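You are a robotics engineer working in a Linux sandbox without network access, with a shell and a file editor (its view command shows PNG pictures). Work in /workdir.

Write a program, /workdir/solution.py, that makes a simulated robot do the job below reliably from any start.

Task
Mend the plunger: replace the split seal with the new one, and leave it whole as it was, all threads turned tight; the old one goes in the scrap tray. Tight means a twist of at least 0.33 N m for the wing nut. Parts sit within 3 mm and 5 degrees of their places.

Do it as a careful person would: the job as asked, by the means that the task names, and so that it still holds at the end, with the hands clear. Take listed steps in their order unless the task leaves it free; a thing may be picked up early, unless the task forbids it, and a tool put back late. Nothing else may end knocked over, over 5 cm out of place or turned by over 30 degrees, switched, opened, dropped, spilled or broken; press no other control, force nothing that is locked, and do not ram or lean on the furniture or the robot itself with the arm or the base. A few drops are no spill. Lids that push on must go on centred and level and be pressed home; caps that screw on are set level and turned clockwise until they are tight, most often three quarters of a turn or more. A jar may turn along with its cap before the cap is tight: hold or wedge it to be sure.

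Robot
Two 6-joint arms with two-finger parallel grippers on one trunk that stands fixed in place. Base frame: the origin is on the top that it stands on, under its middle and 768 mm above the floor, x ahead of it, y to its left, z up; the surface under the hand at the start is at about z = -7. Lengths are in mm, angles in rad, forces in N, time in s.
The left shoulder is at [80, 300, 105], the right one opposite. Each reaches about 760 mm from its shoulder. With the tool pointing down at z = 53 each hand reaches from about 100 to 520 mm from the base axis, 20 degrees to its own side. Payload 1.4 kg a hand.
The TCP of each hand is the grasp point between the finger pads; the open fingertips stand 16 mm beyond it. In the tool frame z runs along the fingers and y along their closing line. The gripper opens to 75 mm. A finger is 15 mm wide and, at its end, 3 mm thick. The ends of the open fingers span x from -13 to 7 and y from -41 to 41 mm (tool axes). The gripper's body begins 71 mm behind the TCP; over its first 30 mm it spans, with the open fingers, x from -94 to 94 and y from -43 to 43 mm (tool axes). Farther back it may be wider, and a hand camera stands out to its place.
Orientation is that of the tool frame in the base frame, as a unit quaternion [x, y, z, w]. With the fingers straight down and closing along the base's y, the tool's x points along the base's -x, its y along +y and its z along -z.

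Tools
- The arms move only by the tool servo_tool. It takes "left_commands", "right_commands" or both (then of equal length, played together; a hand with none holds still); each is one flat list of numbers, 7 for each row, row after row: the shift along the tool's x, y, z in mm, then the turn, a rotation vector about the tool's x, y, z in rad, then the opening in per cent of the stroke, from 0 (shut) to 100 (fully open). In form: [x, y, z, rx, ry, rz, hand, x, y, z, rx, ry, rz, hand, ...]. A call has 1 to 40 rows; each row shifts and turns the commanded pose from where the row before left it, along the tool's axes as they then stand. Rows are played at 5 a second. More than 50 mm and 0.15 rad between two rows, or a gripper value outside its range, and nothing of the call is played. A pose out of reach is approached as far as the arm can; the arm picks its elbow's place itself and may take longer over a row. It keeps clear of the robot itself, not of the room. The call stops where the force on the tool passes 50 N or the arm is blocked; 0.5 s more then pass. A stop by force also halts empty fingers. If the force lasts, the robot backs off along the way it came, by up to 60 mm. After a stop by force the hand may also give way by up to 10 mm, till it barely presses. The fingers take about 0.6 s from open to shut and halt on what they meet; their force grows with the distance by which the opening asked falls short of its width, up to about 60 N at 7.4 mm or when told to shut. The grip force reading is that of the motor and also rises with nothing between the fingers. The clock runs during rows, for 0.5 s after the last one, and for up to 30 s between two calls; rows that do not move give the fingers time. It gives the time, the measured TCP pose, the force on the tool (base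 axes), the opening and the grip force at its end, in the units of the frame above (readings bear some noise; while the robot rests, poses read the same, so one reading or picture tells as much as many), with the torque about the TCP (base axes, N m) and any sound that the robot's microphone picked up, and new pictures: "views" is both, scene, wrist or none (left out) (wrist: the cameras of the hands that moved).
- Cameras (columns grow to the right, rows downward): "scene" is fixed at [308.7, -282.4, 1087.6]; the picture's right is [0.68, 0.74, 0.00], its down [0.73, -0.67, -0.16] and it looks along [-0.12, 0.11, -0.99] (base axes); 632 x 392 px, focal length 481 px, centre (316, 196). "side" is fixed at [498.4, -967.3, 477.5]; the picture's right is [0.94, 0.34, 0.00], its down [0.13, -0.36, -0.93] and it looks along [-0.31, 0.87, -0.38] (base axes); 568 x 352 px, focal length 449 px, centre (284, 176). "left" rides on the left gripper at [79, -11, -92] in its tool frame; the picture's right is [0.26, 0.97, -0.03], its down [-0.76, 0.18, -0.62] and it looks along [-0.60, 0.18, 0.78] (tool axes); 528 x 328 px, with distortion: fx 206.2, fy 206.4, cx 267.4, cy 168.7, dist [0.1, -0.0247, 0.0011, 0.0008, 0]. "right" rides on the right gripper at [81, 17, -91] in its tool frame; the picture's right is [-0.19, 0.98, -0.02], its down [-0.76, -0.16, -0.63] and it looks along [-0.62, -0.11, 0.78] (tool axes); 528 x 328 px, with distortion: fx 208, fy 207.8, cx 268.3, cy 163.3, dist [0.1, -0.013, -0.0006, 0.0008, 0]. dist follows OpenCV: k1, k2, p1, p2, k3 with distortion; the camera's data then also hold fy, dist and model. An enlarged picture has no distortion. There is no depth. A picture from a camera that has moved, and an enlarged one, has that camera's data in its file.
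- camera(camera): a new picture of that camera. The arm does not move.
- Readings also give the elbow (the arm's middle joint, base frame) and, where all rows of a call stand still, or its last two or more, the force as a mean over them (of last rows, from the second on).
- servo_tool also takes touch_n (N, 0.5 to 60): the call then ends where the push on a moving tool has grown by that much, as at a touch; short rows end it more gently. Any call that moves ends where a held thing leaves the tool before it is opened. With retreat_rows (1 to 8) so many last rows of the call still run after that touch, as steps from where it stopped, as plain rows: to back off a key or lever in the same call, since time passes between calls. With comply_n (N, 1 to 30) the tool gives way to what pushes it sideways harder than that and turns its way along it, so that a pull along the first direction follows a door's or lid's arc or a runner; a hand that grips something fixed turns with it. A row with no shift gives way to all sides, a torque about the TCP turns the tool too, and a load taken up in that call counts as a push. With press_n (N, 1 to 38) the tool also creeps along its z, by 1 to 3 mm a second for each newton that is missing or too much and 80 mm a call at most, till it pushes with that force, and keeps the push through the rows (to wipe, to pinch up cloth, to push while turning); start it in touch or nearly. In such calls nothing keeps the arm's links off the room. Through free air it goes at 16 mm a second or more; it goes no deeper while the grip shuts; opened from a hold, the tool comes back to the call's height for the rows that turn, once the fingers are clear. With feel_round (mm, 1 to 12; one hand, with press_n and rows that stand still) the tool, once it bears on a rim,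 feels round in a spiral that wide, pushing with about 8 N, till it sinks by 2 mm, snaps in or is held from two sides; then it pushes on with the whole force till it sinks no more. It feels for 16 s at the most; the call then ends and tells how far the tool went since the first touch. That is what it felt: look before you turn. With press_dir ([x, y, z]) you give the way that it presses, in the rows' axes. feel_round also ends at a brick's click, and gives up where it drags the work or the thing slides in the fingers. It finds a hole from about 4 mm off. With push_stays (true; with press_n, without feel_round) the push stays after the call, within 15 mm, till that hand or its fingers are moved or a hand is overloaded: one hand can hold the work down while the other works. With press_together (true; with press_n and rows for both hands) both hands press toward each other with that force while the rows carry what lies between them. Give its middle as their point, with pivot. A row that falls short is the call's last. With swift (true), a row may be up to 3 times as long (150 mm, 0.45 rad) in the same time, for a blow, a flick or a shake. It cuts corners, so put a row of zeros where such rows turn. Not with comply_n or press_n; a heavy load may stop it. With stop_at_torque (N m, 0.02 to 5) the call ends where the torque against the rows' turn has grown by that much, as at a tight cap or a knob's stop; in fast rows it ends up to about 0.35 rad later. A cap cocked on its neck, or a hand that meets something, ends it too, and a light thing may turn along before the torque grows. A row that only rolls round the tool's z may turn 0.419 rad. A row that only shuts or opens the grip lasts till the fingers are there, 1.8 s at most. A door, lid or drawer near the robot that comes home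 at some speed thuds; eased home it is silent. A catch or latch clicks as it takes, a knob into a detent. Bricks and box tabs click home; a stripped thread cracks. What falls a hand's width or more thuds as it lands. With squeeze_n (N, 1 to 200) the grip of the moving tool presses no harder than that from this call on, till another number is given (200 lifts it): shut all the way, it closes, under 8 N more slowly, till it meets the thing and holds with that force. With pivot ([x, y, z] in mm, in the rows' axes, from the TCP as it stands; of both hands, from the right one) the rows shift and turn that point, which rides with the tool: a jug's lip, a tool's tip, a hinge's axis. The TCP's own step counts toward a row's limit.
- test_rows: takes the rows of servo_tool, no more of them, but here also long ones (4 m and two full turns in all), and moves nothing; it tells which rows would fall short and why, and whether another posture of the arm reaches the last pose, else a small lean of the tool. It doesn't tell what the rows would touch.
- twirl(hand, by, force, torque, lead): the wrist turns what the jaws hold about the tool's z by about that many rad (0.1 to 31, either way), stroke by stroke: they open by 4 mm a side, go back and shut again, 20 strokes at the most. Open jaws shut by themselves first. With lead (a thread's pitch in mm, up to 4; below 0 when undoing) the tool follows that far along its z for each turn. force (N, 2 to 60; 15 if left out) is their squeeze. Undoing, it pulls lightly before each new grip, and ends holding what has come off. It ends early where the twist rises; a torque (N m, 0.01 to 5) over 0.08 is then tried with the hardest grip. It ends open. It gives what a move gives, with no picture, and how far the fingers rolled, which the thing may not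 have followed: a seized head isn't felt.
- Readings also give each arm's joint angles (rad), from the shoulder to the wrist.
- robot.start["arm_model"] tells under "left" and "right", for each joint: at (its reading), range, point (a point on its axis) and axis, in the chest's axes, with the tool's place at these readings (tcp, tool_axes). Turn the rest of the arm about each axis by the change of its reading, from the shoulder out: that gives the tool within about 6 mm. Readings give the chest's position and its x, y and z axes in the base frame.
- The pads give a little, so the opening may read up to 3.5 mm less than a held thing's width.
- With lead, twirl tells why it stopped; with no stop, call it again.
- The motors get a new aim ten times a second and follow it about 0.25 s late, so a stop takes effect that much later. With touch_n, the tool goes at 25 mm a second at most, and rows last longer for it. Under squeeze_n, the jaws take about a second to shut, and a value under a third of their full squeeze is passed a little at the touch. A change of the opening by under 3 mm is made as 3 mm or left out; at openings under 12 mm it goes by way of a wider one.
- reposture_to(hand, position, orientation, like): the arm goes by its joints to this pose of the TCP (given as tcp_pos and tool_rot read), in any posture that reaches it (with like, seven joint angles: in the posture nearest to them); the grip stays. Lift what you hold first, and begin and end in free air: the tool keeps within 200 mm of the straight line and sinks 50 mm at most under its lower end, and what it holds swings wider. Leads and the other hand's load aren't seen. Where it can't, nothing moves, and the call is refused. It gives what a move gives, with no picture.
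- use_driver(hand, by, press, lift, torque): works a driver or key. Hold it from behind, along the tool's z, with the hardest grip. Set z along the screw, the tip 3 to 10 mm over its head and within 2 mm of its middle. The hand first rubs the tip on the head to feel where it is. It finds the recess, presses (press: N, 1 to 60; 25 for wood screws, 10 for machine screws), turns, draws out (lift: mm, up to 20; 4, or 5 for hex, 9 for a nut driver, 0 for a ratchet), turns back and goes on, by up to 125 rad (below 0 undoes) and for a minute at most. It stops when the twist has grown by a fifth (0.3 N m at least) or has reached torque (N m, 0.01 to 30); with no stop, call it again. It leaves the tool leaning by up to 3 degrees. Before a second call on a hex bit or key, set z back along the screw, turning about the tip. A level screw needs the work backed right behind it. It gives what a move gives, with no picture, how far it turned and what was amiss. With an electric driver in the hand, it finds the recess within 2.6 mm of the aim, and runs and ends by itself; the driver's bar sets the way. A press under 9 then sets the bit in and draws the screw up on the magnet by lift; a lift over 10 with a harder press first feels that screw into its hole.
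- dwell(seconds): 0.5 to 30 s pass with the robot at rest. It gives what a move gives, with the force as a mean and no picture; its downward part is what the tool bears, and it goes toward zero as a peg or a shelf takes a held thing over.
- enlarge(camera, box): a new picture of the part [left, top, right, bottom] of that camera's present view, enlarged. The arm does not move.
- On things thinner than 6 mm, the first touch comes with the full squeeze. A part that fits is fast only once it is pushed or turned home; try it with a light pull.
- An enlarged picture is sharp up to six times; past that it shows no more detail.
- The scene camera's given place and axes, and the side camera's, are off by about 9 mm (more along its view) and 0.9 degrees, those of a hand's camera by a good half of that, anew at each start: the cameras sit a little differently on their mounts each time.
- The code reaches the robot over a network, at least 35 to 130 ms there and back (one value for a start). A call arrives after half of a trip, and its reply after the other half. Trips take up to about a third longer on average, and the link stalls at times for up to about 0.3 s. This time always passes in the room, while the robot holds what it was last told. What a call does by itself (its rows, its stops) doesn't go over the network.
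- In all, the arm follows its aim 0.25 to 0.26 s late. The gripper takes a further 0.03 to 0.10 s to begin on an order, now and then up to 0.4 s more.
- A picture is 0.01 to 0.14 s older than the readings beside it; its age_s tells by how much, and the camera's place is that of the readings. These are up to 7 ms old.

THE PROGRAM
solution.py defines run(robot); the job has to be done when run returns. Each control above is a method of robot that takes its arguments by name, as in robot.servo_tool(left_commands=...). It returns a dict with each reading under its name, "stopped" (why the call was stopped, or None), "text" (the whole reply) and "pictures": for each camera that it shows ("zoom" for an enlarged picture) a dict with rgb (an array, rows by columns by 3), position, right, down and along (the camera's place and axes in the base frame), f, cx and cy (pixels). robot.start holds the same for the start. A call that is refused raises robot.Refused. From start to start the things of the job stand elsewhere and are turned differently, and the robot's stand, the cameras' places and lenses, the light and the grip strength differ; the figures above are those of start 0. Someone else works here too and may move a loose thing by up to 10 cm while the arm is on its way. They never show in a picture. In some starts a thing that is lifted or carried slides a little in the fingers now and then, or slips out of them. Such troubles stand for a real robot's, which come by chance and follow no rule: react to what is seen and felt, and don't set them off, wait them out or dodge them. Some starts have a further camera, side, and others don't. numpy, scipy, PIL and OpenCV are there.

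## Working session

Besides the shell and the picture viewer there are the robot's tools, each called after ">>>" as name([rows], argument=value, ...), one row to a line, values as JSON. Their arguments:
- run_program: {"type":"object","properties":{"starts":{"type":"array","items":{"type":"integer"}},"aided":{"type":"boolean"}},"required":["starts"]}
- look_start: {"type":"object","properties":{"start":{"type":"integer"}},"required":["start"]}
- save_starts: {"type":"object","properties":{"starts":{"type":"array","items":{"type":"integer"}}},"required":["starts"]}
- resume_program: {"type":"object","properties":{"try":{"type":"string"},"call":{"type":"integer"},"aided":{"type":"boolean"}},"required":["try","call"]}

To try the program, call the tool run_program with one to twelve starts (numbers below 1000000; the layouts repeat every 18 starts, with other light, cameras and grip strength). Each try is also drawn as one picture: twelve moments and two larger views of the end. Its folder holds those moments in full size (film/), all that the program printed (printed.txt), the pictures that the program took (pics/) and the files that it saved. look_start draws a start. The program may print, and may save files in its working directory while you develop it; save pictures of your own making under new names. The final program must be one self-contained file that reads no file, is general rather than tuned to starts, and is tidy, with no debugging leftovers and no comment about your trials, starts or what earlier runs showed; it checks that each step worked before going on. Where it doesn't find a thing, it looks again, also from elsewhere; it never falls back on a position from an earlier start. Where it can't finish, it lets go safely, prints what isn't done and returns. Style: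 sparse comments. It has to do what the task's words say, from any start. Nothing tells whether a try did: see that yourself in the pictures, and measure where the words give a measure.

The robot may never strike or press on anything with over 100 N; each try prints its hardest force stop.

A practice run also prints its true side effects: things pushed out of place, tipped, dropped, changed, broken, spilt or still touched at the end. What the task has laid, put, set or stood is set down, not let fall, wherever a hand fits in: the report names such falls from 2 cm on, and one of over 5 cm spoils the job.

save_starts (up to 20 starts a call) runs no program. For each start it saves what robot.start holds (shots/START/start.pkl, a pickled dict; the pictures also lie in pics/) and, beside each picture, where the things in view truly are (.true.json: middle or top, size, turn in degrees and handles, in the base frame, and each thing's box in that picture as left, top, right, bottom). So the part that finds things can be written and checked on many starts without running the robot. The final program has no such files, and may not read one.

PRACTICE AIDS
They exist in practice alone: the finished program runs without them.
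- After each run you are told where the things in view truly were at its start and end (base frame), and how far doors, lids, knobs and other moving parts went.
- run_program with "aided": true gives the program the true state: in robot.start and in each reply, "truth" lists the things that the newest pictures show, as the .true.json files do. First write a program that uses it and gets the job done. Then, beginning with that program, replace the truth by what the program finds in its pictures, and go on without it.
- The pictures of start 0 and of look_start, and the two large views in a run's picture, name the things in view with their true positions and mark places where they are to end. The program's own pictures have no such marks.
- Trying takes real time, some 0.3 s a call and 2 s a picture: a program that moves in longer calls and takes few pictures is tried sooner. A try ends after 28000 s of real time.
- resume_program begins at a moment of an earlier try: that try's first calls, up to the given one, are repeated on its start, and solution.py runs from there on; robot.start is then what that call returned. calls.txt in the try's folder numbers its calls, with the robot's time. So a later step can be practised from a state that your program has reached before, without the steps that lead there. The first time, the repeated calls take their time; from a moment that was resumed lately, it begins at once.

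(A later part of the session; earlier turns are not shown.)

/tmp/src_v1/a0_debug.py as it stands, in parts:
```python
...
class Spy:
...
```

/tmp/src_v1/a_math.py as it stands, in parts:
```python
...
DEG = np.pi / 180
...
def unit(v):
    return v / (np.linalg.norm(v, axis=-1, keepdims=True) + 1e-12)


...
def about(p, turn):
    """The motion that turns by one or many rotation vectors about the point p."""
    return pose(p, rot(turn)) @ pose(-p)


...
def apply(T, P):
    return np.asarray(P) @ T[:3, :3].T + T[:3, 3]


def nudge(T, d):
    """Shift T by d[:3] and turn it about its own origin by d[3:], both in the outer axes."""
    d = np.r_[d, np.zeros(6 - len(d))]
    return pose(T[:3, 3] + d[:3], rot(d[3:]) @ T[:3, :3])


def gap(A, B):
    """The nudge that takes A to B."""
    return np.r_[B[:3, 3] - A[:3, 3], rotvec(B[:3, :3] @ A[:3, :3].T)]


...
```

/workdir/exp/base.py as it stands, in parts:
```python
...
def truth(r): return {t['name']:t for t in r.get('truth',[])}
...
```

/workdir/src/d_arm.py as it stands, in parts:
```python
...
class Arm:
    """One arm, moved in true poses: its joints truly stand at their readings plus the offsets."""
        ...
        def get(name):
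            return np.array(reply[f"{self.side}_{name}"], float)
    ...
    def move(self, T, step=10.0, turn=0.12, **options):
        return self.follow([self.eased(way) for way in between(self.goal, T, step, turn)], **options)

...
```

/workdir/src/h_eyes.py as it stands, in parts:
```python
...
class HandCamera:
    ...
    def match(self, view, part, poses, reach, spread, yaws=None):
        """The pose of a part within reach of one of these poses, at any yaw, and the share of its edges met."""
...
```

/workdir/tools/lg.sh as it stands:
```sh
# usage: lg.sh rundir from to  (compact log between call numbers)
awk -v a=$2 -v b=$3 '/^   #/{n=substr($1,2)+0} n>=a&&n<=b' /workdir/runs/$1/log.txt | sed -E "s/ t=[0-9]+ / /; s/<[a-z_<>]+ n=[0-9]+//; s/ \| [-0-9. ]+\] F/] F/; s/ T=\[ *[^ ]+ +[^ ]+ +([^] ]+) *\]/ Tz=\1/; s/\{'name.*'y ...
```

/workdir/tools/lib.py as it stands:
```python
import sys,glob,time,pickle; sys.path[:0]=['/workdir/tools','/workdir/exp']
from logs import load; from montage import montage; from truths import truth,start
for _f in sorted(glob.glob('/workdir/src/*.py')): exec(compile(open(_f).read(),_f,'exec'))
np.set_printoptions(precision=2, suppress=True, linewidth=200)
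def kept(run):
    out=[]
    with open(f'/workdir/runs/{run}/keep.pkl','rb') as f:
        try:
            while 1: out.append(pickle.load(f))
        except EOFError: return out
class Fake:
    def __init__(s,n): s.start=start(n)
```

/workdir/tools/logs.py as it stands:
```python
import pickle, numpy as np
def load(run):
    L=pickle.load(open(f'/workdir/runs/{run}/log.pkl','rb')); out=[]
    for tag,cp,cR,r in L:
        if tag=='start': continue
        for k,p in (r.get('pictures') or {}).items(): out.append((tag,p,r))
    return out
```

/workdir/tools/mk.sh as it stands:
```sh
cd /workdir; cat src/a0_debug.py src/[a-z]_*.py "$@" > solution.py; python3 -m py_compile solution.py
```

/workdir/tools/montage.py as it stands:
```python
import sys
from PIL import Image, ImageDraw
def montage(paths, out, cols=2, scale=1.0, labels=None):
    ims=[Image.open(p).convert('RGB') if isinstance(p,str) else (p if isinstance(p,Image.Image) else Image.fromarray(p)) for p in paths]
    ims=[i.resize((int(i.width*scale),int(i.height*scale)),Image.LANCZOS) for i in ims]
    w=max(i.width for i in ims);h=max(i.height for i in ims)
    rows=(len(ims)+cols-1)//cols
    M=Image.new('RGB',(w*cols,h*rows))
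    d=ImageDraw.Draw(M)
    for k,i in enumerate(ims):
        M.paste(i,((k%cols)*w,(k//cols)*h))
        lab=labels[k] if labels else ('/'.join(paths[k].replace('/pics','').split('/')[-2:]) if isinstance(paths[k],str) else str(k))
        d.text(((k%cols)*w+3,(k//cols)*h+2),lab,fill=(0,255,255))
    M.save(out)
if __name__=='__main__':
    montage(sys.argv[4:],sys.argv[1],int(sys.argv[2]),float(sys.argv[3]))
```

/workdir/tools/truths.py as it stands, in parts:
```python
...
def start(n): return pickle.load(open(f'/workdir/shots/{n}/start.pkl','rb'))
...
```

```bash
cd /workdir && for n in 13 17 7 6 15 0 1 2 5; do echo == $n; grep '^FINE' runs/019_start$n/log.txt | python3 -c "
import sys,re
out={}
for l in sys.stdin:
    m=re.match(r'FINE (.*) cmd (\S+) z (\S+) F \[(.*?)\] w (\S+) brass \[(.*?)\] t(\d+).*?split \[(.*?)\] t(\d+)',l)
    out.setdefault(m[1],[]).append((float(m[3]),float(m[4].split()[2]),float(m[6].split(',')[2]),float(m[8].split(',')[2]),int(m[9])))
for k,v in out.items():
    v=v[:20]
    print(k,'Fz',' '.join(f'{-a[1]:.0f}' for a in v))
    if k=='follower': print('   fol ',' '.join(f'{a[2]-v[0][2]:.0f}' for a in v))
    print('   seal',' '.join(f'{a[3]-v[0][3]:.0f}' for a in v),'tilt',max(a[4] for a in v))
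"; done; sh tools/lg.sh 019_start13 138 170 220
```

```text
== 13
follower Fz 1 2 2 4 5 5 3 2 3 2 0 2
   fol  0 0 0 0 0 2 3 6 8 9 1 1
   seal 0 0 0 0 0 1 1 1 1 1 0 0 tilt 4
== 17
follower Fz 2 4 4 4 5 2 4 5 5 2 4 4 5 3 2 2 3 1 2 2
   fol  0 0 0 0 0 1 1 2 3 4 7 8 9 10 14 16 18 23 24 27
   seal 0 0 0 0 0 1 1 2 3 3 4 4 5 5 6 6 6 6 6 6 tilt 14
split seal Fz 0 0 1 4 3 3 6 5 6 5 5 5 8 8 4 5 5 5 5 2
   seal 0 0 0 0 0 2 3 4 5 5 6 7 9 10 11 13 15 15 17 22 tilt 11
== 7
follower Fz 2 4 4 3 3 4 5 4 4 4 4 3 2 5 5 5 2 2 1
   fol  0 0 1 1 2 4 5 7 9 9 11 14 16 16 17 17 24 25 27
   seal 0 0 0 0 1 3 4 6 8 8 10 10 10 10 10 11 11 11 11 tilt 16
split seal Fz 2 3 5 5 7 5 5 5 3 5 2 1 1 1 2 2 2 2
   seal 0 0 1 3 4 4 6 7 9 10 14 17 19 21 23 24 26 28 tilt 15
== 6
follower Fz 2 4 5 4 4 3 5 5 7 5 3 3 4 3 3 7 4 2 2 2
   fol  0 0 0 0 0 0 1 1 3 4 7 9 10 12 12 12 15 22 24 25
   seal 0 0 0 0 0 0 0 0 2 3 5 5 6 6 6 6 6 6 6 6 tilt 15
split seal Fz -1 2 1 4 5 5 4 5 5 5 3 4 5 6 4 0 1 0 1 1
   seal 0 0 0 0 0 1 3 3 5 7 8 9 11 12 14 17 21 23 25 25 tilt 11
== 15
follower Fz 0 3 4 6 6 5 6 3 2 1 2 2 1 1 2 4 1 1 2 2
   fol  0 0 0 0 0 0 0 4 7 10 12 14 16 17 18 19 23 23 25 26
   seal 0 0 0 0 0 1 1 1 1 1 1 1 1 1 1 1 1 1 1 1 tilt 1
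split seal Fz 2 3 5 4 6 6 6 7 6 5 9 8 7 7 6 6 6 6 7 6
   seal 0 0 0 0 0 0 1 2 3 4 5 6 8 10 11 11 13 14 16 17 tilt 2
== 0
follower Fz 1 1 3 4 5 4 2 1 1 3 2 2 2 2 3 2 1 3 3 3
   fol  0 0 0 0 0 0 5 6 7 10 10 12 13 15 17 18 20 21 23 24
   seal 0 0 0 0 0 0 0 0 0 0 0 0 0 0 0 0 0 0 0 0 tilt 0
split seal Fz 2 2 4 5 7 7 7 10 8 8 8 8 8 9 9 8 8 8 9 9
   seal 0 0 0 0 0 0 0 0 0 2 2 3 5 5 6 8 9 10 12 13 tilt 1
== 1
follower Fz -0 4 4 2 5 2 2 2 1 1 3 2 2 2 2 2 2 1 0 2
   fol  0 0 0 0 1 5 5 8 9 10 11 14 14 15 17 19 22 23 25 25
   seal 0 0 0 0 0 0 0 0 0 0 0 0 0 0 0 0 0 0 0 0 tilt 1
split seal Fz -0 2 1 3 6 6 7 7 5 5 5 6 6 5 5 5 6 6 5 5
   seal 0 0 0 0 0 1 1 2 4 4 6 7 8 9 10 11 12 14 17 17 tilt 1
== 2
follower Fz 2 2 2 2 2 2 3 2 2 2 2 2 2 2 2 1 2 3 2 2
   fol  0 0 0 2 3 5 7 8 10 11 12 14 15 18 18 21 22 23 24 26
   seal 0 0 0 0 0 0 0 0 0 0 0 0 0 0 0 0 0 0 0 0 tilt 0
split seal Fz -0 0 1 2 2 2 2 2 3 2 1 2 1 1 4 1 2 2 1 1
   seal 0 0 0 2 3 4 6 7 9 10 11 11 13 14 16 18 19 21 22 26 tilt 0
== 5
follower Fz -0 2 2 4 5 4 1 2 1 2 3 1 1 2 3 1 3 2 2 2
   fol  0 0 0 0 0 0 5 7 9 11 12 13 15 16 18 20 22 23 24 26
   seal 0 0 0 0 0 0 0 0 0 0 0 0 0 0 0 0 0 0 0 0 tilt 0
split seal Fz 2 2 4 5 5 6 7 8 7 8 10 12 12 12 12 12 12 12 13 12
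   seal 0 0 0 0 0 0 0 0 0 0 0 1 2 3 3 4 4 5 7 9 tilt 1
 #139 travel p=[235.7 167.6 122.1] roll=-0 err=[0.4 -0.1 -0.5] F=[ 0.6 -1.4 2.3] Tz=0.01 w=75.0 g=0.1 
inspect follower on the post [0.1 -0.2 -0.2 | -0.1 0.1 0.1] 0.92 0.94 off seat [0.0 0.0 0.4 | 0.0 0.0 0.0]
 #141 jaws p=[235.8 168.6 121.5] roll=-1 err=[0.2 1.0 -0.8] F=[-0.9 0. -0.2] Tz=0.02 w=35.8 g=0.0 
 #142 settle p=[236. 168.1 96.4] roll=-0 err=[0.6 0.6 0.7] F=[ 0.9 -1.3 1.8] Tz=0.01 w=35.8 g=0.0 
 #143 settle p=[235.1 167.3 95.8] roll=-0 err=[-0.3 -0.2 0.1] F=[ 0.3 -0.2 0. ] Tz=-0.02 w=35.8 g=0.0 
 #144 jaws p=[234.7 166.8 95.8] roll=0 err=[-0.7 -0.7 0.1] F=[0.9 0.3 0.6] Tz=0. w=26.4 g=34.4 {'squeeze_n': 40.0} 
 #145 _fine p=[234.7 166.9 95.9] roll=-0 err=[-0.8 -0.6 -1.3] F=[ 0.8 0.3 -1. ] Tz=0. w=26.4 g=33.7 {'views': 'wrist'} 
FINE follower cmd 1.5 z 0.1 F [ 0.8 0.3 -1. ] w 26.4 brass [236.0, 166.0, 78.0] t0 y-131 | split [236.0, 166.0, 71.0] t0 y-131 | new s [212.0, 9.0, 7.0] t0 y-5 
 #146 _fine p=[234.6 167. 96. ] roll=-0 err=[-0.9 -0.6 -2.7] F=[ 1.1 0.4 -2. ] Tz=-0.03 w=26.4 g=34.2 {'views': 'wrist'} 
FINE follower cmd 3.0 z 0.2 F [ 1.1 0.4 -2. ] w 26.4 brass [236.0, 166.0, 78.0] t0 y-131 | split [236.0, 166.0, 71.0] t0 y-131 | new s [212.0, 9.0, 7.0] t0 y-5 
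 #147 _fine p=[234.6 167.5 96.1] roll=0 err=[-1.0 -0.2 -4.1] F=[-1.3 -0.1 -2.4] Tz=0.04 w=26.4 g=34.2 {'views': 'wrist'} 
FINE follower cmd 4.5 z 0.3 F [-1.3 -0.1 -2.4] w 26.4 brass [236.0, 166.0, 78.0] t0 y-131 | split [236.0, 166.0, 71.0] t0 y-131 | new s [212.0, 9.0, 7.0] t0 y-5 
 #148 _fine p=[234.5 167.4 96.1] roll=-0 err=[-1.1 -0.4 -5.6] F=[-0.5 2.2 -4. ] Tz=0.02 w=26.4 g=35.3 {'views': 'wrist'} 
FINE follower cmd 6.0 z 0.3 F [-0.5 2.2 -4. ] w 26.4 brass [236.0, 166.0, 78.0] t0 y-131 | split [236.0, 166.0, 71.0] t0 y-131 | new s [212.0, 9.0, 7.0] t0 y-5 
 #149 _fine p=[234.5 167.6 96.5] roll=-0 err=[-1.2 -0.2 -6.7] F=[-0.5 1.9 -4.9] Tz=0. w=26.4 g=33.7 {'views': 'wrist'} 
FINE follower cmd 7.5 z 0.7 F [-0.5 1.9 -4.9] w 26.4 brass [236.0, 166.0, 78.0] t0 y-131 | split [236.0, 166.0, 71.0] t0 y-131 | new s [212.0, 9.0, 7.0] t0 y-5 
 #150 _fine p=[235. 167.5 98.4] roll=-0 err=[-0.7 -0.4 -6.4] F=[-2. 1.9 -4.6] Tz=0.07 w=26.4 g=34.0 {'views': 'wrist'} 
FINE follower cmd 9.0 z 2.5 F [-2. 1.9 -4.6] w 26.4 brass [236.0, 166.0, 80.0] t0 y-131 | split [236.0, 165.0, 72.0] t3 y-131 | new s [212.0, 9.0, 7.0] t0 y-5 
 #151 _fine p=[234.6 167.2 99.5] roll=-0 err=[-1.2 -0.8 -6.8] F=[ 0.3 -0.3 -2.9] Tz=0.02 w=26.4 g=34.5 {'views': 'wrist'} 
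FINE follower cmd 10.5 z 3.6 F [ 0.3 -0.3 -2.9] w 26.4 brass [236.0, 166.0, 81.0] t0 y-131 | split [236.0, 165.0, 72.0] t4 y-131 | new s [212.0, 9.0, 7.0] t0 y-5 
 #152 _fine p=[234.8 167. 102.4] roll=-0 err=[-1.0 -1.1 -5.4] F=[ 0.5 -0.8 -2.3] Tz=-0.01 w=26.4 g=34.0 {'views': 'wrist'} 
FINE follower cmd 12.0 z 6.5 F [ 0.5 -0.8 -2.3] w 26.4 brass [236.0, 165.0, 84.0] t0 y-131 | split [236.0, 165.0, 72.0] t4 y-131 | new s [212.0, 9.0, 7.0] t0 y-5 
 #153 _fine p=[234.5 166.9 104.2] roll=0 err=[-1.4 -1.2 -5.0] F=[ 0.9 1.5 -2.9] Tz=-0.02 w=26.4 g=34.7 {'views': 'wrist'} 
FINE follower cmd 13.5 z 8.4 F [ 0.9 1.5 -2.9] w 26.4 brass [236.0, 166.0, 86.0] t0 y-131 | split [236.0, 165.0, 72.0] t4 y-131 | new s [212.0, 9.0, 7.0] t0 y-5 
 #154 _fine p=[234.9 167.3 105.7] roll=-0 err=[-1.0 -0.9 -5.0] F=[ 0.8 0.1 -2.3] Tz=-0.01 w=26.4 g=34.0 {'views': 'wrist'} 
FINE follower cmd 15.0 z 9.9 F [ 0.8 0.1 -2.3] w 26.4 brass [236.0, 165.0, 87.0] t0 y-131 | split [236.0, 165.0, 72.0] t4 y-131 | new s [212.0, 9.0, 7.0] t0 y-5 
 #155 _fine p=[234.8 167.6 109.1] roll=-0 err=[-1.2 -0.7 -3.1] F=[-0.1 -0.2 -0.4] Tz=0.01 w=20.6 g=0.0 {'views': 'wrist'} 
FINE follower cmd 16.5 z 13.3 F [-0.1 -0.2 -0.4] w 20.6 brass [236.0, 166.0, 79.0] t2 y-132 | split [236.0, 165.0, 71.0] t2 y-131 | new s [212.0, 9.0, 7.0] t0 y-5 
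 #156 _fine p=[234.8 167.7 109.8] roll=-0 err=[-1.3 -0.7 -3.9] F=[-0.7 0.3 -2.4] Tz=-0.04 w=13.6 g=0.0 {'views': 'wrist'} stopped in row 1 (left hand): the held thing left the tool; the commanded pose is now the measured
FINE follower cmd 14.1 z 14.0 F [-0.7 0.3 -2.4] w 13.6 brass [236.0, 166.0, 79.0] t2 y-132 | split [236.0, 165.0, 71.0] t2 y-131 | new s [212.0, 9.0, 7.0] t0 y-5 stopped in row 1 (left hand): the held thing left the tool
 #157 rise p=[234.2 167.6 111.1] roll=-0 err=[-0.6 -0.2 -31.0] F=[ -4.2 2.5 -21.1] Tz=-0.01 w=9.0 g=35.0 
held follower [0.9 -1.4 -33.7 | -9.5 -6.7 86.9] 0.73
 #159 rise p=[234.9 167.1 110.1] roll=-0 err=[0.0 -0.9 -56.1] F=[-1.2 0.5 -3.3] Tz=-0.03 w=9.0 g=35.1 stopped in row 9 (left hand): the force on the tool passed its limit at 50 N (the readings are from after the stop); t
held follower [1.7 -1.6 -33.1 | -11.5 -8.2 86.7] 0.79
 #161 rise p=[235.5 167. 112. ] roll=-0 err=[0.5 -0.2 -33.8] F=[ -7.7 5.7 -29.8] Tz=0.04 w=9.0 g=35.2 stops so far: 1, the hardest at 50 N
held follower [3.2 -1.7 -33.2 | -13.6 -10.1 86.4] 0.79
```

```bash
cd /workdir
for n in 17 7 6; do grep '^FINE fol' runs/019_start$n/log.txt | sed -E 's/.*split \[[^]]*\] t([0-9]+).*/\1/' | tr '\n' ' '; echo; done
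cat > exp/r2.py <<'E'

def run(robot):
    robot=Spy(robot)
    s=_pk.load(open('/workdir/shots/13/start.pkl','rb'))
    robot.start={**robot.start,'arm_model':s['arm_model'],'pictures':s['pictures']}
    arm=Arm(robot,'left' if robot.start['left_width']<40 else 'right')
    arm.opening=0
    def tr(tag):
        t=robot.truth
        print(tag,arm.T[:3,3].round(1),gap(arm.aim,arm.read)[:3].round(1),arm.force,*[f"{k[:5]} {t[k]['centre']} t{t[k]['tilt']}" for k in ('brass follower','split seal')])
    T0=arm.T
    arm.move(nudge(T0,-33*Z),3,views='wrist'); tr('down')
    y=unit(T0[:3,1]*[1,1,0])
    T=nudge(arm.T,8*y)
    T=about(apply(T,30*Z),-4*DEG*np.cross(Z,y))@T
    arm.move(T,3,views='wrist'); tr('side')
    for k in range(10):
        arm.move(nudge(arm.goal,3*Z+.4*y),1,views='wrist'); tr('up')
    arm.move(nudge(T0,(arm.T[2,3]-T0[2,3])*Z),3,views='wrist'); tr('back')
    arm.move(nudge(T0,5*Z),3,views='wrist'); tr('top')
E
sh tools/mk.sh exp/r2.py; sed -n 148,152p runs/018_start13/calls.txt | cut -c1-100
```

```text
0 0 0 0 1 1 1 1 1 2 8 11 13 14 13 12 12 11 11 11 
0 0 0 0 0 0 0 0 1 1 1 10 14 15 16 16 16 16 16 
0 0 0 0 0 0 1 1 1 1 3 9 11 14 14 15 14 11 11 11 11 11 
148 258.9 s servo_tool
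149 262.7 s servo_tool
150 262.8 s enlarge
151 263.0 s test_rows
152 263.3 s test_rows
```

>>> resume_program(try="018_start13", call=149, aided=true)

```text
start 13: the program ran to its end; ended at 283 s after 14 calls; force stops 0; side effects: pump follower is still touched; pump cup old does not stay where it was left; picture: runs/020_start13/film.png
truly, at the start (base frame, mm): new seal middle [212.0, 9.0, 7.0], turned -5.0 degrees; brass follower middle [235.0, 165.0, 78.0], turned -131.0 degrees; wing nut middle [235.0, 165.0, 101.0], turned 7.0 degrees; split seal middle [235.0, 165.0, 71.0], turned -131.0 degrees; pump scrap top [329.0, 282.0, 3.0], turned -106.0 degrees; scrap tray middle [329.0, 282.0, 11.0], turned -106.0 degrees; leaflet middle [419.0, 50.0, 120.0], turned -129.0 degrees; pump barrel middle [206.0, -398.0, 125.0], turned 134.0 degrees; soap box middle [778.0, 162.0, 42.0], turned -19.0 degrees
truly, at the end (base frame, mm): new seal middle [212.0, 9.0, 7.0], turned -5.0 degrees; brass follower middle [235.0, 165.0, 128.0], turned -131.0 degrees; wing nut middle [267.0, 471.0, 9.0], turned 40.0 degrees; split seal middle [235.0, 165.0, 120.0], turned -131.0 degrees; pump scrap top [329.0, 282.0, 3.0], turned -106.0 degrees; scrap tray middle [329.0, 282.0, 11.0], turned -106.0 degrees; leaflet middle [419.0, 50.0, 120.0], turned -129.0 degrees; pump barrel middle [206.0, -398.0, 125.0], turned 134.0 degrees
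down [235.3 164.3 114.8] [-0.4 -0.2  7.6] [ 1.3 -0.4  2.1] brass [235.0, 165.0, 97.0] t0 split [235.0, 165.0, 89.0] t0
side [235.2 164.8 115.1] [-3.5 -4.5  0.4] [-0.5 -1.1 -0.6] brass [235.0, 165.0, 97.0] t2 split [235.0, 165.0, 89.0] t2
up [235.1 165.2 115.4] [-3.9 -4.5 -2.3] [-0.8 -0.3 -3.4] brass [235.0, 165.0, 97.0] t2 split [235.0, 165.0, 89.0] t2
up [235.7 166.1 118.3] [-3.6 -4.  -2.5] [-1.8  0.4 -4.3] brass [236.0, 166.0, 100.0] t2 split [236.0, 166.0, 92.0] t2
up [238.3 167.  123.7] [-1.2 -3.5 -0.1] [ 0.2  0.1 -2.8] brass [238.0, 167.0, 105.0] t3 split [238.0, 167.0, 98.0] t3
up [237.7 168.1 125.7] [-2.1 -2.8 -1.2] [-0.5 -0.6 -3. ] brass [238.0, 168.0, 107.0] t3 split [238.0, 168.0, 100.0] t3
up [237.9 168.1 127.8] [-2.1 -3.1 -2.1] [ 0.5 -0.9 -2. ] brass [238.0, 168.0, 109.0] t3 split [238.0, 168.0, 102.0] t3
up [238.  168.3 131.9] [-2.3 -3.3 -1.1] [-0.4 -0.5 -3.1] brass [238.0, 168.0, 113.0] t2 split [238.0, 168.0, 106.0] t2
up [238.4 169.  135.9] [-2.2 -3.  -0.1] [-0.2 -1.  -2. ] brass [238.0, 169.0, 117.0] t3 split [238.0, 169.0, 110.0] t3
up [239.1 170.7 138.8] [-1.7 -1.7 -0.2] [ 0.7 -0.9 -2.2] brass [239.0, 171.0, 120.0] t3 split [239.0, 171.0, 113.0] t3
up [239.1 170.6 141.9] [-2.  -2.2 -0.2] [ 0.   0.7 -1.4] brass [239.0, 171.0, 123.0] t3 split [239.0, 171.0, 116.0] t3
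up [239.8 170.7 144.5] [-1.6 -2.5 -0.6] [-1.   0.6 -1.6] brass [240.0, 171.0, 126.0] t3 split [240.0, 171.0, 119.0] t3
back [235.7 165.1 146. ] [0.  0.6 1.5] [ 1.  -2.   0.3] brass [235.0, 165.0, 127.0] t0 split [235.0, 165.0, 120.0] t0
top [235.2 164.8 146.4] [-0.5  0.3  1.2] [ 0.1  0.7 -1.4] brass [235.0, 165.0, 128.0] t0 split [235.0, 165.0, 120.0] t0
```

```bash
cd /workdir && sed -i 's/T=nudge(arm.T,8\*y)/T=nudge(arm.T,20*y)/; s/-4\*DEG\*np.cross/-8*DEG*np.cross/; s/range(10)/range(9)/; s/3\*Z+.4\*y/2*Z/' exp/r2.py && sh tools/mk.sh exp/r2.py
```

```text
(no output)
```

>>> resume_program(try="018_start13", call=149, aided=true)

```text
start 13: the program ran to its end; ended at 281 s after 13 calls; force stops 0; side effects: pump follower is still touched; picture: runs/021_start13/film.png
truly, at the start (base frame, mm): new seal middle [212.0, 9.0, 7.0], turned -5.0 degrees; brass follower middle [235.0, 165.0, 78.0], turned -131.0 degrees; wing nut middle [235.0, 165.0, 101.0], turned 7.0 degrees; split seal middle [235.0, 165.0, 71.0], turned -131.0 degrees; pump scrap top [329.0, 282.0, 3.0], turned -106.0 degrees; scrap tray middle [329.0, 282.0, 11.0], turned -106.0 degrees; leaflet middle [419.0, 50.0, 120.0], turned -129.0 degrees; pump barrel middle [206.0, -398.0, 125.0], turned 134.0 degrees; soap box middle [778.0, 162.0, 42.0], turned -19.0 degrees
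truly, at the end (base frame, mm): new seal middle [212.0, 9.0, 7.0], turned -5.0 degrees; brass follower middle [236.0, 167.0, 128.0], turned -131.0 degrees; wing nut middle [267.0, 471.0, 9.0], turned 40.0 degrees; split seal middle [236.0, 167.0, 91.0], turned -129.0 degrees; pump scrap top [329.0, 282.0, 3.0], turned -106.0 degrees; scrap tray middle [329.0, 282.0, 11.0], turned -106.0 degrees; leaflet middle [419.0, 50.0, 120.0], turned -129.0 degrees; pump barrel middle [206.0, -398.0, 125.0], turned 134.0 degrees
down [235.3 164.3 114.8] [-0.4 -0.2  7.6] [ 1.3 -0.4  2.1] brass [235.0, 165.0, 97.0] t0 split [235.0, 165.0, 89.0] t0
side [235.8 165.9 115.4] [ -8.6 -11.5   0.9] [-3.3 -1.5 -2.9] brass [235.0, 165.0, 97.0] t3 split [236.0, 166.0, 89.0] t3
up [235.7 165.8 115.3] [ -8.7 -11.7  -1.3] [-2.1 -2.5 -2.1] brass [235.0, 165.0, 97.0] t3 split [236.0, 166.0, 89.0] t3
up [235.6 166.  115.5] [ -8.9 -11.6  -3.1] [-3.5 -2.1 -3.5] brass [235.0, 165.0, 97.0] t3 split [236.0, 166.0, 89.0] t3
up [235.7 165.8 116.8] [ -8.9 -11.9  -3.8] [-4.  -1.2 -4.4] brass [235.0, 165.0, 98.0] t3 split [236.0, 166.0, 91.0] t3
up [235.6 166.2 118.1] [ -9.  -11.6  -4.6] [-3.5 -0.2 -4.5] brass [235.0, 165.0, 99.0] t3 split [236.0, 166.0, 92.0] t3
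up [237.8 167.9 123.6] [ -6.9 -10.   -1.1] [-2.4 -1.4 -2.9] brass [237.0, 168.0, 105.0] t4 split [238.0, 168.0, 96.0] t2
up [237.8 168.1 125.5] [-6.9 -9.9 -1.2] [-2.  -2.1 -2.1] brass [238.0, 168.0, 107.0] t4 split [239.0, 169.0, 95.0] t11
up [237.6 168.  127.1] [ -7.2 -10.1  -1.7] [-1.4 -1.9 -2.2] brass [238.0, 168.0, 108.0] t4 split [239.0, 169.0, 96.0] t12
up [238.  168.1 129.9] [ -6.8 -10.   -0.9] [-2.5 -2.1 -2.5] brass [238.0, 168.0, 111.0] t4 split [239.0, 169.0, 99.0] t12
up [238.1 168.7 131.6] [-6.8 -9.5 -1.3] [-2.4 -0.5 -1.5] brass [238.0, 168.0, 113.0] t4 split [239.0, 169.0, 100.0] t13
back [236.9 167.3 132.6] [1.2 2.8 1. ] [ 2.  -1.1 -0.8] brass [237.0, 168.0, 114.0] t1 split [236.0, 167.0, 91.0] t18
top [235.7 166.7 146.7] [0.1 2.2 1.5] [ 0.6  0.3 -2.6] brass [236.0, 167.0, 128.0] t1 split [236.0, 167.0, 91.0] t18
```

```bash
cd /workdir
grep -v '^   #' runs/018_start8/log.txt | grep -v '^inspect wing' | cut -c1-150; tail -9 runs/018_start8/log.txt | cut -c1-260
```

```text
leaflet 0.6883890792076094 [292.6  322.84  -1.7  369.72   0.38 235.59]
STEP find the things
tray [ 62.78 464.88  -4.  ] 53.99999999999999 (114, 99) 0.8019684957904055
plunger [163.83 232.58  -4.  ] 0.8533861029113021 1.0498842961571795 0.7984818931963804 0.8542056074766355
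new seal [321.14  31.66  -4.  ] [-0.22  0.48 -0.  ] 1.0
choose [ 60.1   9.7 177. ] 0 1002 38
travel [ 60.1   10.54 176.98] 51764 27
leaflet 0.857330895160994 [295.82 324.63  -1.7  364.4    0.38 223.85]
STEP measure the plunger
choose [163.83 232.58 177.  ] 0 300 13
travel [161.04 234.38 176.65] 81 13
fingers [-2.4 -2.3 5.6 | -0.4 -0.1 0.2] 0.8378378378378378
study [33.8 2.0 -1.9 | -0.3 -0.7 -0.4] 0.9323751321981737 0.9030172413793104
learnt [-0.11  0.01  0.23  0.54  0.07 -0.27] [190.63 237.24  -3.69] [0.84 0.84 0.92] 1.0884808425255874
choose [190.63 237.24 130.48] 75 6 15
travel [190.63 237.24 130.48] 110 13
fingers [-2.2 -2.3 5.7 | -0.4 -0.2 0.2] 0.8104575163398693
study [0.4 -0.7 -1.3 | -0.0 0.0 0.2] 0.9202729112660563 0.8949771689497716
learnt [-0.14 -0.1   0.04  0.83  0.03 -0.32] [190.84 237.42  -5.59] [0.85 0.85 0.93] 1.5692938194948678
choose [190.84 237.42 129.71] -75 7 15
travel [190.84 237.42 129.71] 206 22
fingers [-2.3 -2.3 5.7 | -0.4 -0.1 0.2] 0.8627450980392157
study [0.8 0.3 1.3 | 0.2 -0.2 -0.5] 0.9169265862940369 0.821256038647343
learnt [-0.08  0.03  0.12  0.68  0.23 -0.17] [191.06 236.85  -5.18] [0.85 0.85 0.92] 4.0182302428802155
choose [191.06 236.85 129.2 ] 0 0 15
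travel [191.06 236.85 129.2 ] 80 12
study [-0.7 0.5 -1.1 | -0.1 -0.1 0.1] 0.9294534990552972 0.7974947807933194
learnt [-0.13 -0.39 -0.08  1.34  0.21 -0.5 ] [189.13 237.81  -5.41] [0.85 0.85 0.93] 6.352872535102551
STEP take the wing nut off
choose [189.13 237.81 137.96] 0 41 15
travel [189.13 237.81 137.96] 12 2
pull 8 0.4064758959480912
pull 8 0.10348686521923867
pull 8 0.11622105759168733
pull 8 0.10859821371693101
pull 8 0.22271478964286473
pull 8 0.3174737057542387
pull 8 0.20914401356571943
pull 8 0.33160536477349467
pull 8 5.80802914284979
held wing nut [0.2 -0.0 -18.0 | -0.3 -0.6 0.1] 0.96
choose [131.11  80.93  12.6 ] 0 420 60
park room [ 94.96  85.63  79.37  77.21  75.95 104.88  97.16  78.39  76.18 101.55 116.6   99.76]
travel [131.11  80.93  37.6 ] 185 24
sight wing nut [129.87  81.41  -4.53] [-0.9 0.6 0.5 | -0.1 0.1 -0.5] 0.78
STEP take the follower off
choose [189.13 237.81 118.35] -60 185 15
travel [189.13 237.81 118.35] 199 16
inspect follower on the post [0.1 0.5 -0.3 | -0.1 0.0 -0.2] 0.89 0.94 off seat [0.0 0.0 0.2 | 0.0 0.0 0.0]
held follower [-0.2 0.0 -30.0 | -0.3 0.1 177.7] 0.97
choose [233.66 556.86  24.57] 0 505 60
park room [ 90.14  72.78 102.32  78.39  76.18 121.76 107.39  97.07  72.09  72.46  71.04  82.04]
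travel [233.66 556.86  49.57] 238 30
sight follower [233.36 557.24  -3.89] [-0.3 0.2 0.1 | 0.5 0.4 -0.0] 0.91
STEP put the split seal in the scrap tray
choose [189.13 237.81 118.35] -60 185 15
travel [189.13 237.81 118.35] 242 27
inspect split seal on the post [-0.3 0.6 0.5 | -0.4 -0.1 -0.3] 0.82 0.96 off seat [-0.0 0.0 6.3 | 0.0 -0.0 -0.0]
held split seal [1.1 0.0 -20.3 | -0.2 -1.0 177.7] 0.92
choose [ 88.8  469.22  17.9 ] 45 262 15
travel [ 88.8  469.22  87.9 ] 207 30
tray [ 84.7  472.87  -5.41] 53.99999999999999 (114, 99) 0.7027178648124007
choose [ 85.18 471.88  17.9 ] 45 268 15
travel [ 85.18 471.88  65.9 ] 25 3
sight split seal [ 83.   473.7   -1.28] [-0.8 0.4 1.5 | 0.4 0.5 0.0] 0.99
STEP fit the new seal
choose [346.    37.19  13.86] 105 30680 15
travel [346.    37.19  39.62] 182696 31
sight new seal [346.53  32.85  -4.4 ] [0.5 -4.3 1.0 | -0.5 -0.1 -0.0] 0.99
choose [346.53  32.85  14.87] 105 33582 15
held new seal [-0.9 -0.3 -17.7 | -0.6 -0.0 -62.3] 0.94
choose [189.36 237.   114.04] -60 185 15
travel [189.36 237.   124.04] 67479 28
inspect new seal in the hand [-0.5 0.3 0.2 | -0.1 0.0 -0.5] 0.89 0.87 off seat [-0.5 -2.1 47.7 | 0.2 0.2 120.4]
pushed -1.1882311425786085 13.712702941125329 [-0.9 -0.2 15.7]
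choose [189.13 237.81 118.35] -60 7 15
travel [189.13 237.81 118.35] 13 2
inspect new seal on the post [-0.6 0.7 0.5 | -0.3 -0.1 -0.4] 0.84 0.95 off seat [0.0 -0.0 -0.7 | 0.0 -0.0 -0.0]
STEP put the follower back
choose [233.36 557.24  25.65] 0 40 15
travel [233.36 557.24  49.73] 255 28
sight follower [233.45 557.44  -4.  ] [0.1 0.2 -0.1 | 0.2 0.1 -0.0] 0.96
choose [233.45 557.44  25.53] 0 41 15
held follower [-4.4 -3.4 -38.0 | 0.7 2.6 177.7] 0.59
   #212 t=333 settle<pick_up n=1 p=[232.8 556.7  25.3] roll=-0 err=[-0.6 -0.8 -0.2 | -0.2 0.0 0.0] F=[-0.2 -1.7  0.6] T=[-0.04 -0.01 -0.02] w=44.6 g=0.0   
   #213 t=334 settle<pick_up n=1 p=[233.9 558.5  24.9] roll=0 err=[0.4 1.0 -0.6 | 0.0 0.1 0.1] F=[ 1.   1.3 -0.1] T=[-0.05  0.03  0.  ] w=44.6 g=0.0   
   #214 t=335 settle<pick_up n=1 p=[232.9 556.6  23.5] roll=-0 err=[-0.5 -0.9 -2.0 | -0.2 0.3 -0.0] F=[-0.4  1.1 -0.7] T=[-0.01  0.    0.03] w=44.6 g=0.0   
   #215 t=336 settle<pick_up n=1 p=[233.  557.2  24.3] roll=-0 err=[-0.4 -0.3 -1.3 | -0.3 0.2 -0.0] F=[ 0.  -0.6 -1.1] T=[0.01 0.   0.  ] w=44.6 g=0.0   
   #216 t=336 settle<pick_up n=1 p=[233.6 558.1  25.9] roll=0 err=[0.1 0.6 0.4 | -0.2 -0.1 0.2] F=[3.1 3.1 0. ] T=[0.01 0.05 0.03] w=44.6 g=0.1   
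   #217 t=337 settle<pick_up n=1 p=[233.7 557.3  25.8] roll=0 err=[0.2 -0.2 0.3 | -0.2 0.0 0.1] F=[ 2.1  1.7 -0.3] T=[-0.01  0.02 -0.01] w=44.6 g=0.1   
   #218 t=339 jaws<close_on n=2 p=[233.4 556.2  25.9] roll=0 err=[-0.1 -1.3 0.4 | 0.1 -0.1 0.1] F=[-1.2 -0.4  0. ] T=[-0.01  0.   -0.01] w=24.2 g=40.7 {'squeeze_n': 40.0}  
   #219 t=341 rise<pick_up n=5 p=[233.8 556.   47.7] roll=0 err=[0.3 -1.5 -2.8 | 0.0 0.0 0.1] F=[ 0.4 -0.1 -1. ] T=[ 0.04  0.02 -0.02] w=16.4 g=0.0   
held follower [-4.4 -3.4 -38.0 | 0.7 2.6 177.7] 0.59
```

View /workdir/runs/018_start8/film.png

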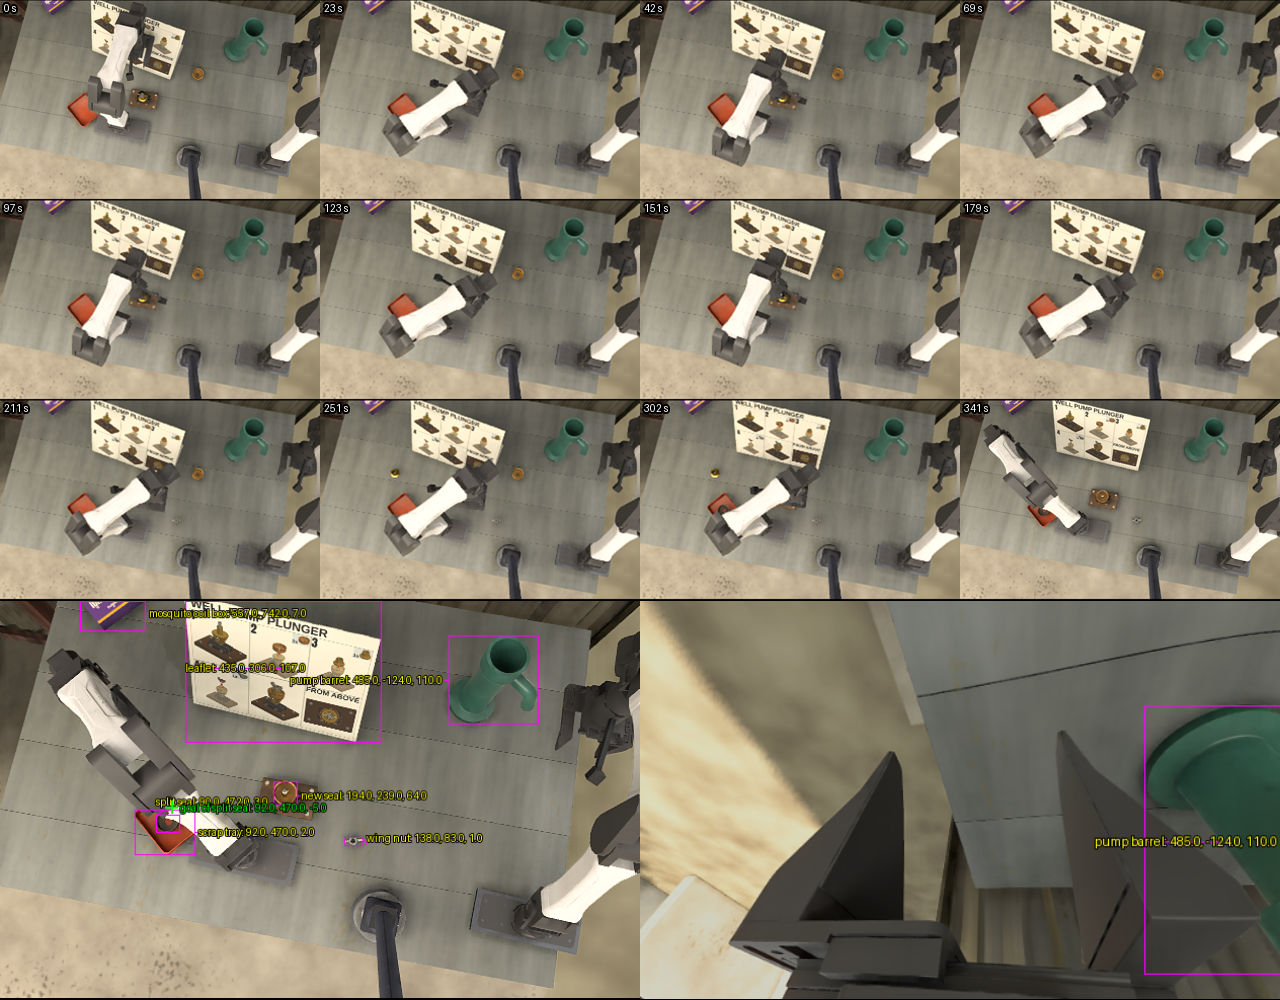

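```bash
cd /workdir && ls runs/018_start8/ | grep -E 'scene|sight|held' | tr '\n' ' '; python3 tools/montage.py /tmp/m.png 2 1.2 $(ls runs/018_start8/*scene.jpg | tail -1) $(ls runs/018_start8/*sight.jpg | sed -n 4p) $(ls runs/018_start11/*scene.jpg | tail -1) $(ls runs/018_start4/*sight.jpg | tail -1); cat tools/t7.py; python3 -c "
import json;print(json.load(open('shots/8/pics/000_scene.json')))"
```

```text
v001_1_scene.jpg v005_8_scene.jpg v023_111_held.jpg v024_122_sight.jpg v026_134_held.jpg v027_146_sight.jpg v029_156_held.jpg v031_172_sight.jpg v032_176_sight.jpg v033_182_held.jpg v036_208_sight.jpg v037_220_held.jpg exec(open('/workdir/tools/lib.py').read())
say=lambda *a: print(*a,end=' ')
def whole(n):
    R=Fake(n); p=R.start['pictures']['scene']; v=View(p,camera_pose(p)); m=np.zeros(v.hidden.shape,np.uint8)
    for side in ('left','right'):
        a=Arm(R,side); (C,),r=a.balls(a.q,a.width)
        for c,rr in zip(C,r): cv2.circle(m,tuple(np.rint(v.project(c)).astype(int).tolist()),int((rr+15)/v.grain(c)),1,-1)
    v.hidden=m>0; G=v.ground(0); mid=(np.abs(G[...,0]-250)<200)&(np.abs(G[...,1])<350)&~v.hidden
    v.tones-=np.median(v.tones[mid],0); return v
if __name__=='__main__':
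  ims=[]
  for n in range(36):
    v=whole(n); t=time.time(); print(n,end=' '); L=find_leaflet(v,-4); print(round(time.time()-t,1))
    v.rgb=v.rgb.copy(); v.rgb[v.hidden]//=2; ims.append(cv2.resize(draw(v,clouds=[] if L is None else [L]),None,fx=.5,fy=.5,interpolation=cv2.INTER_AREA))
  montage(ims,'view/m.png',6)
{'position': [28.0, 130.7, 1129.8], 'right': [0.2262, -0.9741, 0.0], 'down': [-0.9652, -0.2242, -0.135], 'along': [0.1315, 0.0305, -0.9909], 'f': 529.9, 'cx': 316.0, 'cy': 196.0, 'age_s': 0.123}
```

View /tmp/m.png

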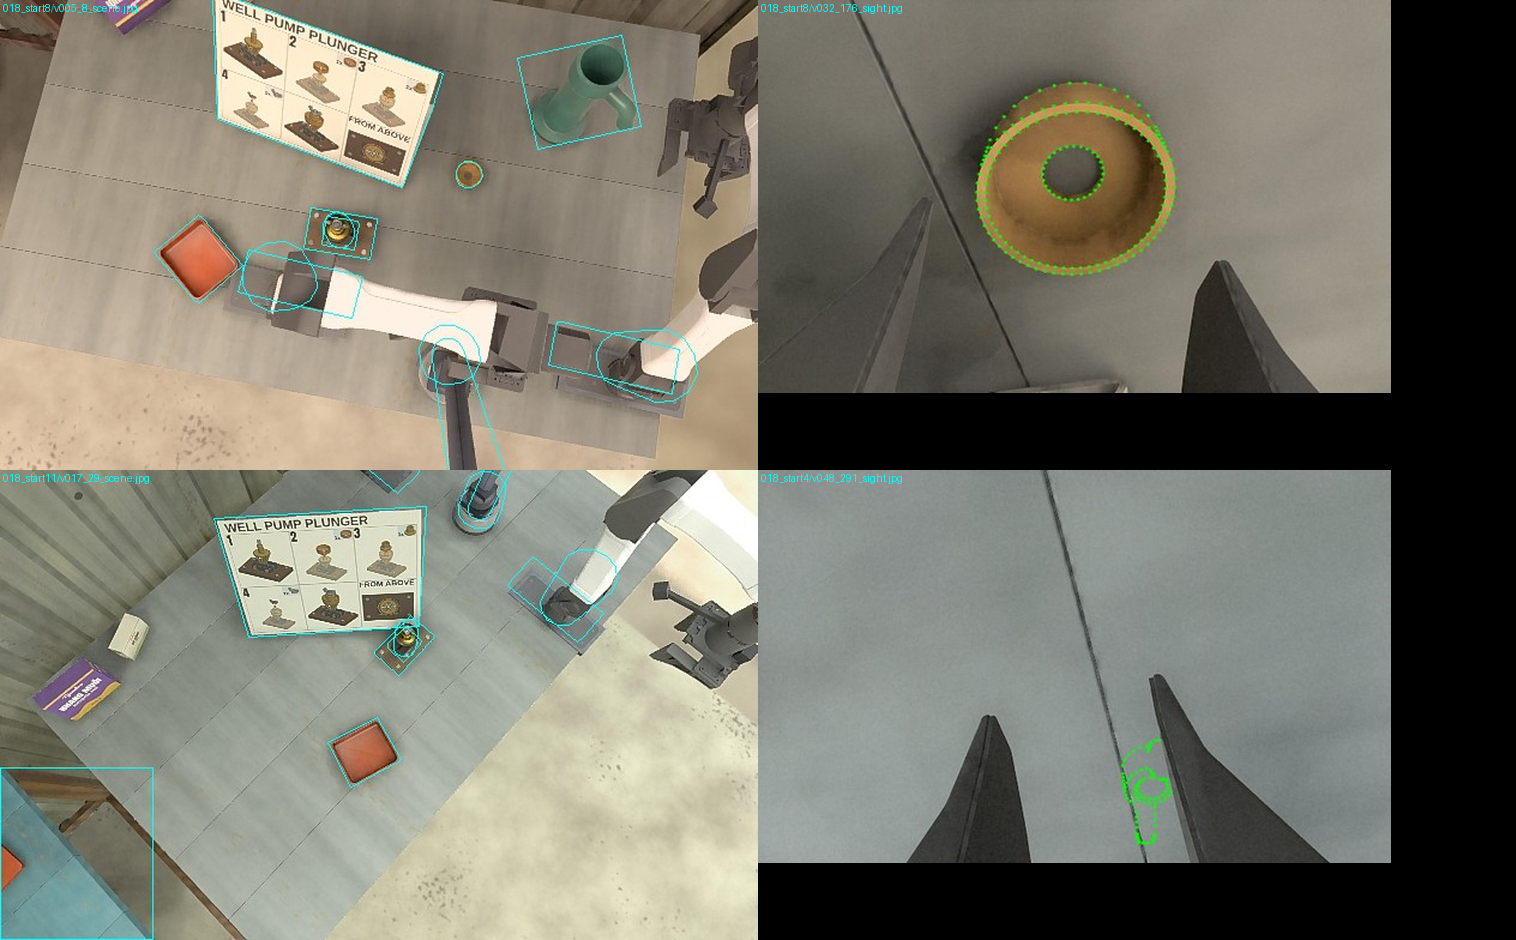

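>>> save_starts(starts=[47,65,83,101,119,137,155])

```text
shots/47: start.pkl, pics/000_scene.true.json, pics/000_right.true.json, pics/000_left.true.json, pics/000_side.true.json
shots/65: start.pkl, pics/000_scene.true.json, pics/000_right.true.json, pics/000_left.true.json, pics/000_side.true.json
shots/83: start.pkl, pics/000_scene.true.json, pics/000_right.true.json, pics/000_left.true.json, pics/000_side.true.json
shots/101: start.pkl, pics/000_scene.true.json, pics/000_right.true.json, pics/000_left.true.json, pics/000_side.true.json
shots/119: start.pkl, pics/000_scene.true.json, pics/000_right.true.json, pics/000_left.true.json, pics/000_side.true.json
shots/137: start.pkl, pics/000_scene.true.json, pics/000_right.true.json, pics/000_left.true.json, pics/000_side.true.json
shots/155: start.pkl, pics/000_scene.true.json, pics/000_right.true.json, pics/000_left.true.json, pics/000_side.true.json
```

```bash
cd /workdir && python3 tools/montage.py /tmp/m.png 3 0.85 $(for n in 11 29 47 65 83 101 119 137 155; do echo shots/$n/pics/000_scene.png; done); python3 - <<'E'
exec(open('tools/lib.py').read())
for n in (11,29,47,65,83,101,119,137,155):
    t=truth(n); print(n,{k:(v['centre'],v['yaw'],v.get('tilt')) for k,v in t.items() if k in('leaflet','new seal')}, t.get('leaflet',{}).get('size'), start(n)['right_tcp_pos'], list(start(n)['pictures']))
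E
```

```text
11 {'leaflet': ([391.0, -91.0, 122.0], 136.0, 3)} [375.0, 170.0, 229.0] [305.5, -297.1, 125.6] ['scene', 'right', 'left', 'side']
29 {'new seal': ([300.0, -3.0, 5.0], 62.0, 0), 'leaflet': ([478.0, -142.0, 112.0], 77.0, 0)} [375.0, 170.0, 229.0] [496.6, -296.8, 169.4] ['scene', 'right', 'left', 'side']
47 {'new seal': ([310.0, 11.0, 5.0], 52.0, 0), 'leaflet': ([391.0, -170.0, 112.0], 148.0, 0)} [375.0, 170.0, 229.0] [304.8, -296.9, 127.0] ['scene', 'right', 'left', 'side']
65 {'new seal': ([300.0, -3.0, 5.0], 62.0, 0), 'leaflet': ([437.0, -136.0, 112.0], 92.0, 0)} [375.0, 170.0, 229.0] [497.2, -296.7, 170.0] ['scene', 'right', 'left', 'side']
83 {'new seal': ([312.0, 11.0, 5.0], 52.0, 0), 'leaflet': ([327.0, -178.0, 112.0], 129.0, 0)} [375.0, 170.0, 229.0] [306.7, -298.4, 293.4] ['scene', 'right', 'left', 'side']
101 {'new seal': ([300.0, -3.0, 5.0], 62.0, 0), 'leaflet': ([436.0, -210.0, 112.0], 145.0, 0)} [375.0, 170.0, 229.0] [305.1, -297.7, 127.4] ['scene', 'right', 'left', 'side']
119 {'new seal': ([300.0, -3.0, 6.0], 62.0, 0), 'leaflet': ([393.0, -136.0, 117.0], -174.0, 0)} [375.0, 170.0, 238.0] [397.3, -296.6, 120.8] ['scene', 'right', 'left', 'side']
137 {'new seal': ([300.0, -3.0, 6.0], 62.0, 0), 'leaflet': ([653.0, 162.0, 39.0], -90.0, 113)} [375.0, 170.0, 238.0] [397.2, -296.6, 120.7] ['scene', 'right', 'left', 'side']
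155 {'new seal': ([300.0, -3.0, 5.0], 62.0, 0), 'leaflet': ([416.0, -214.0, 112.0], 131.0, 0)} [375.0, 170.0, 229.0] [308.4, -297.6, 182.3] ['scene', 'right', 'left', 'side']
```

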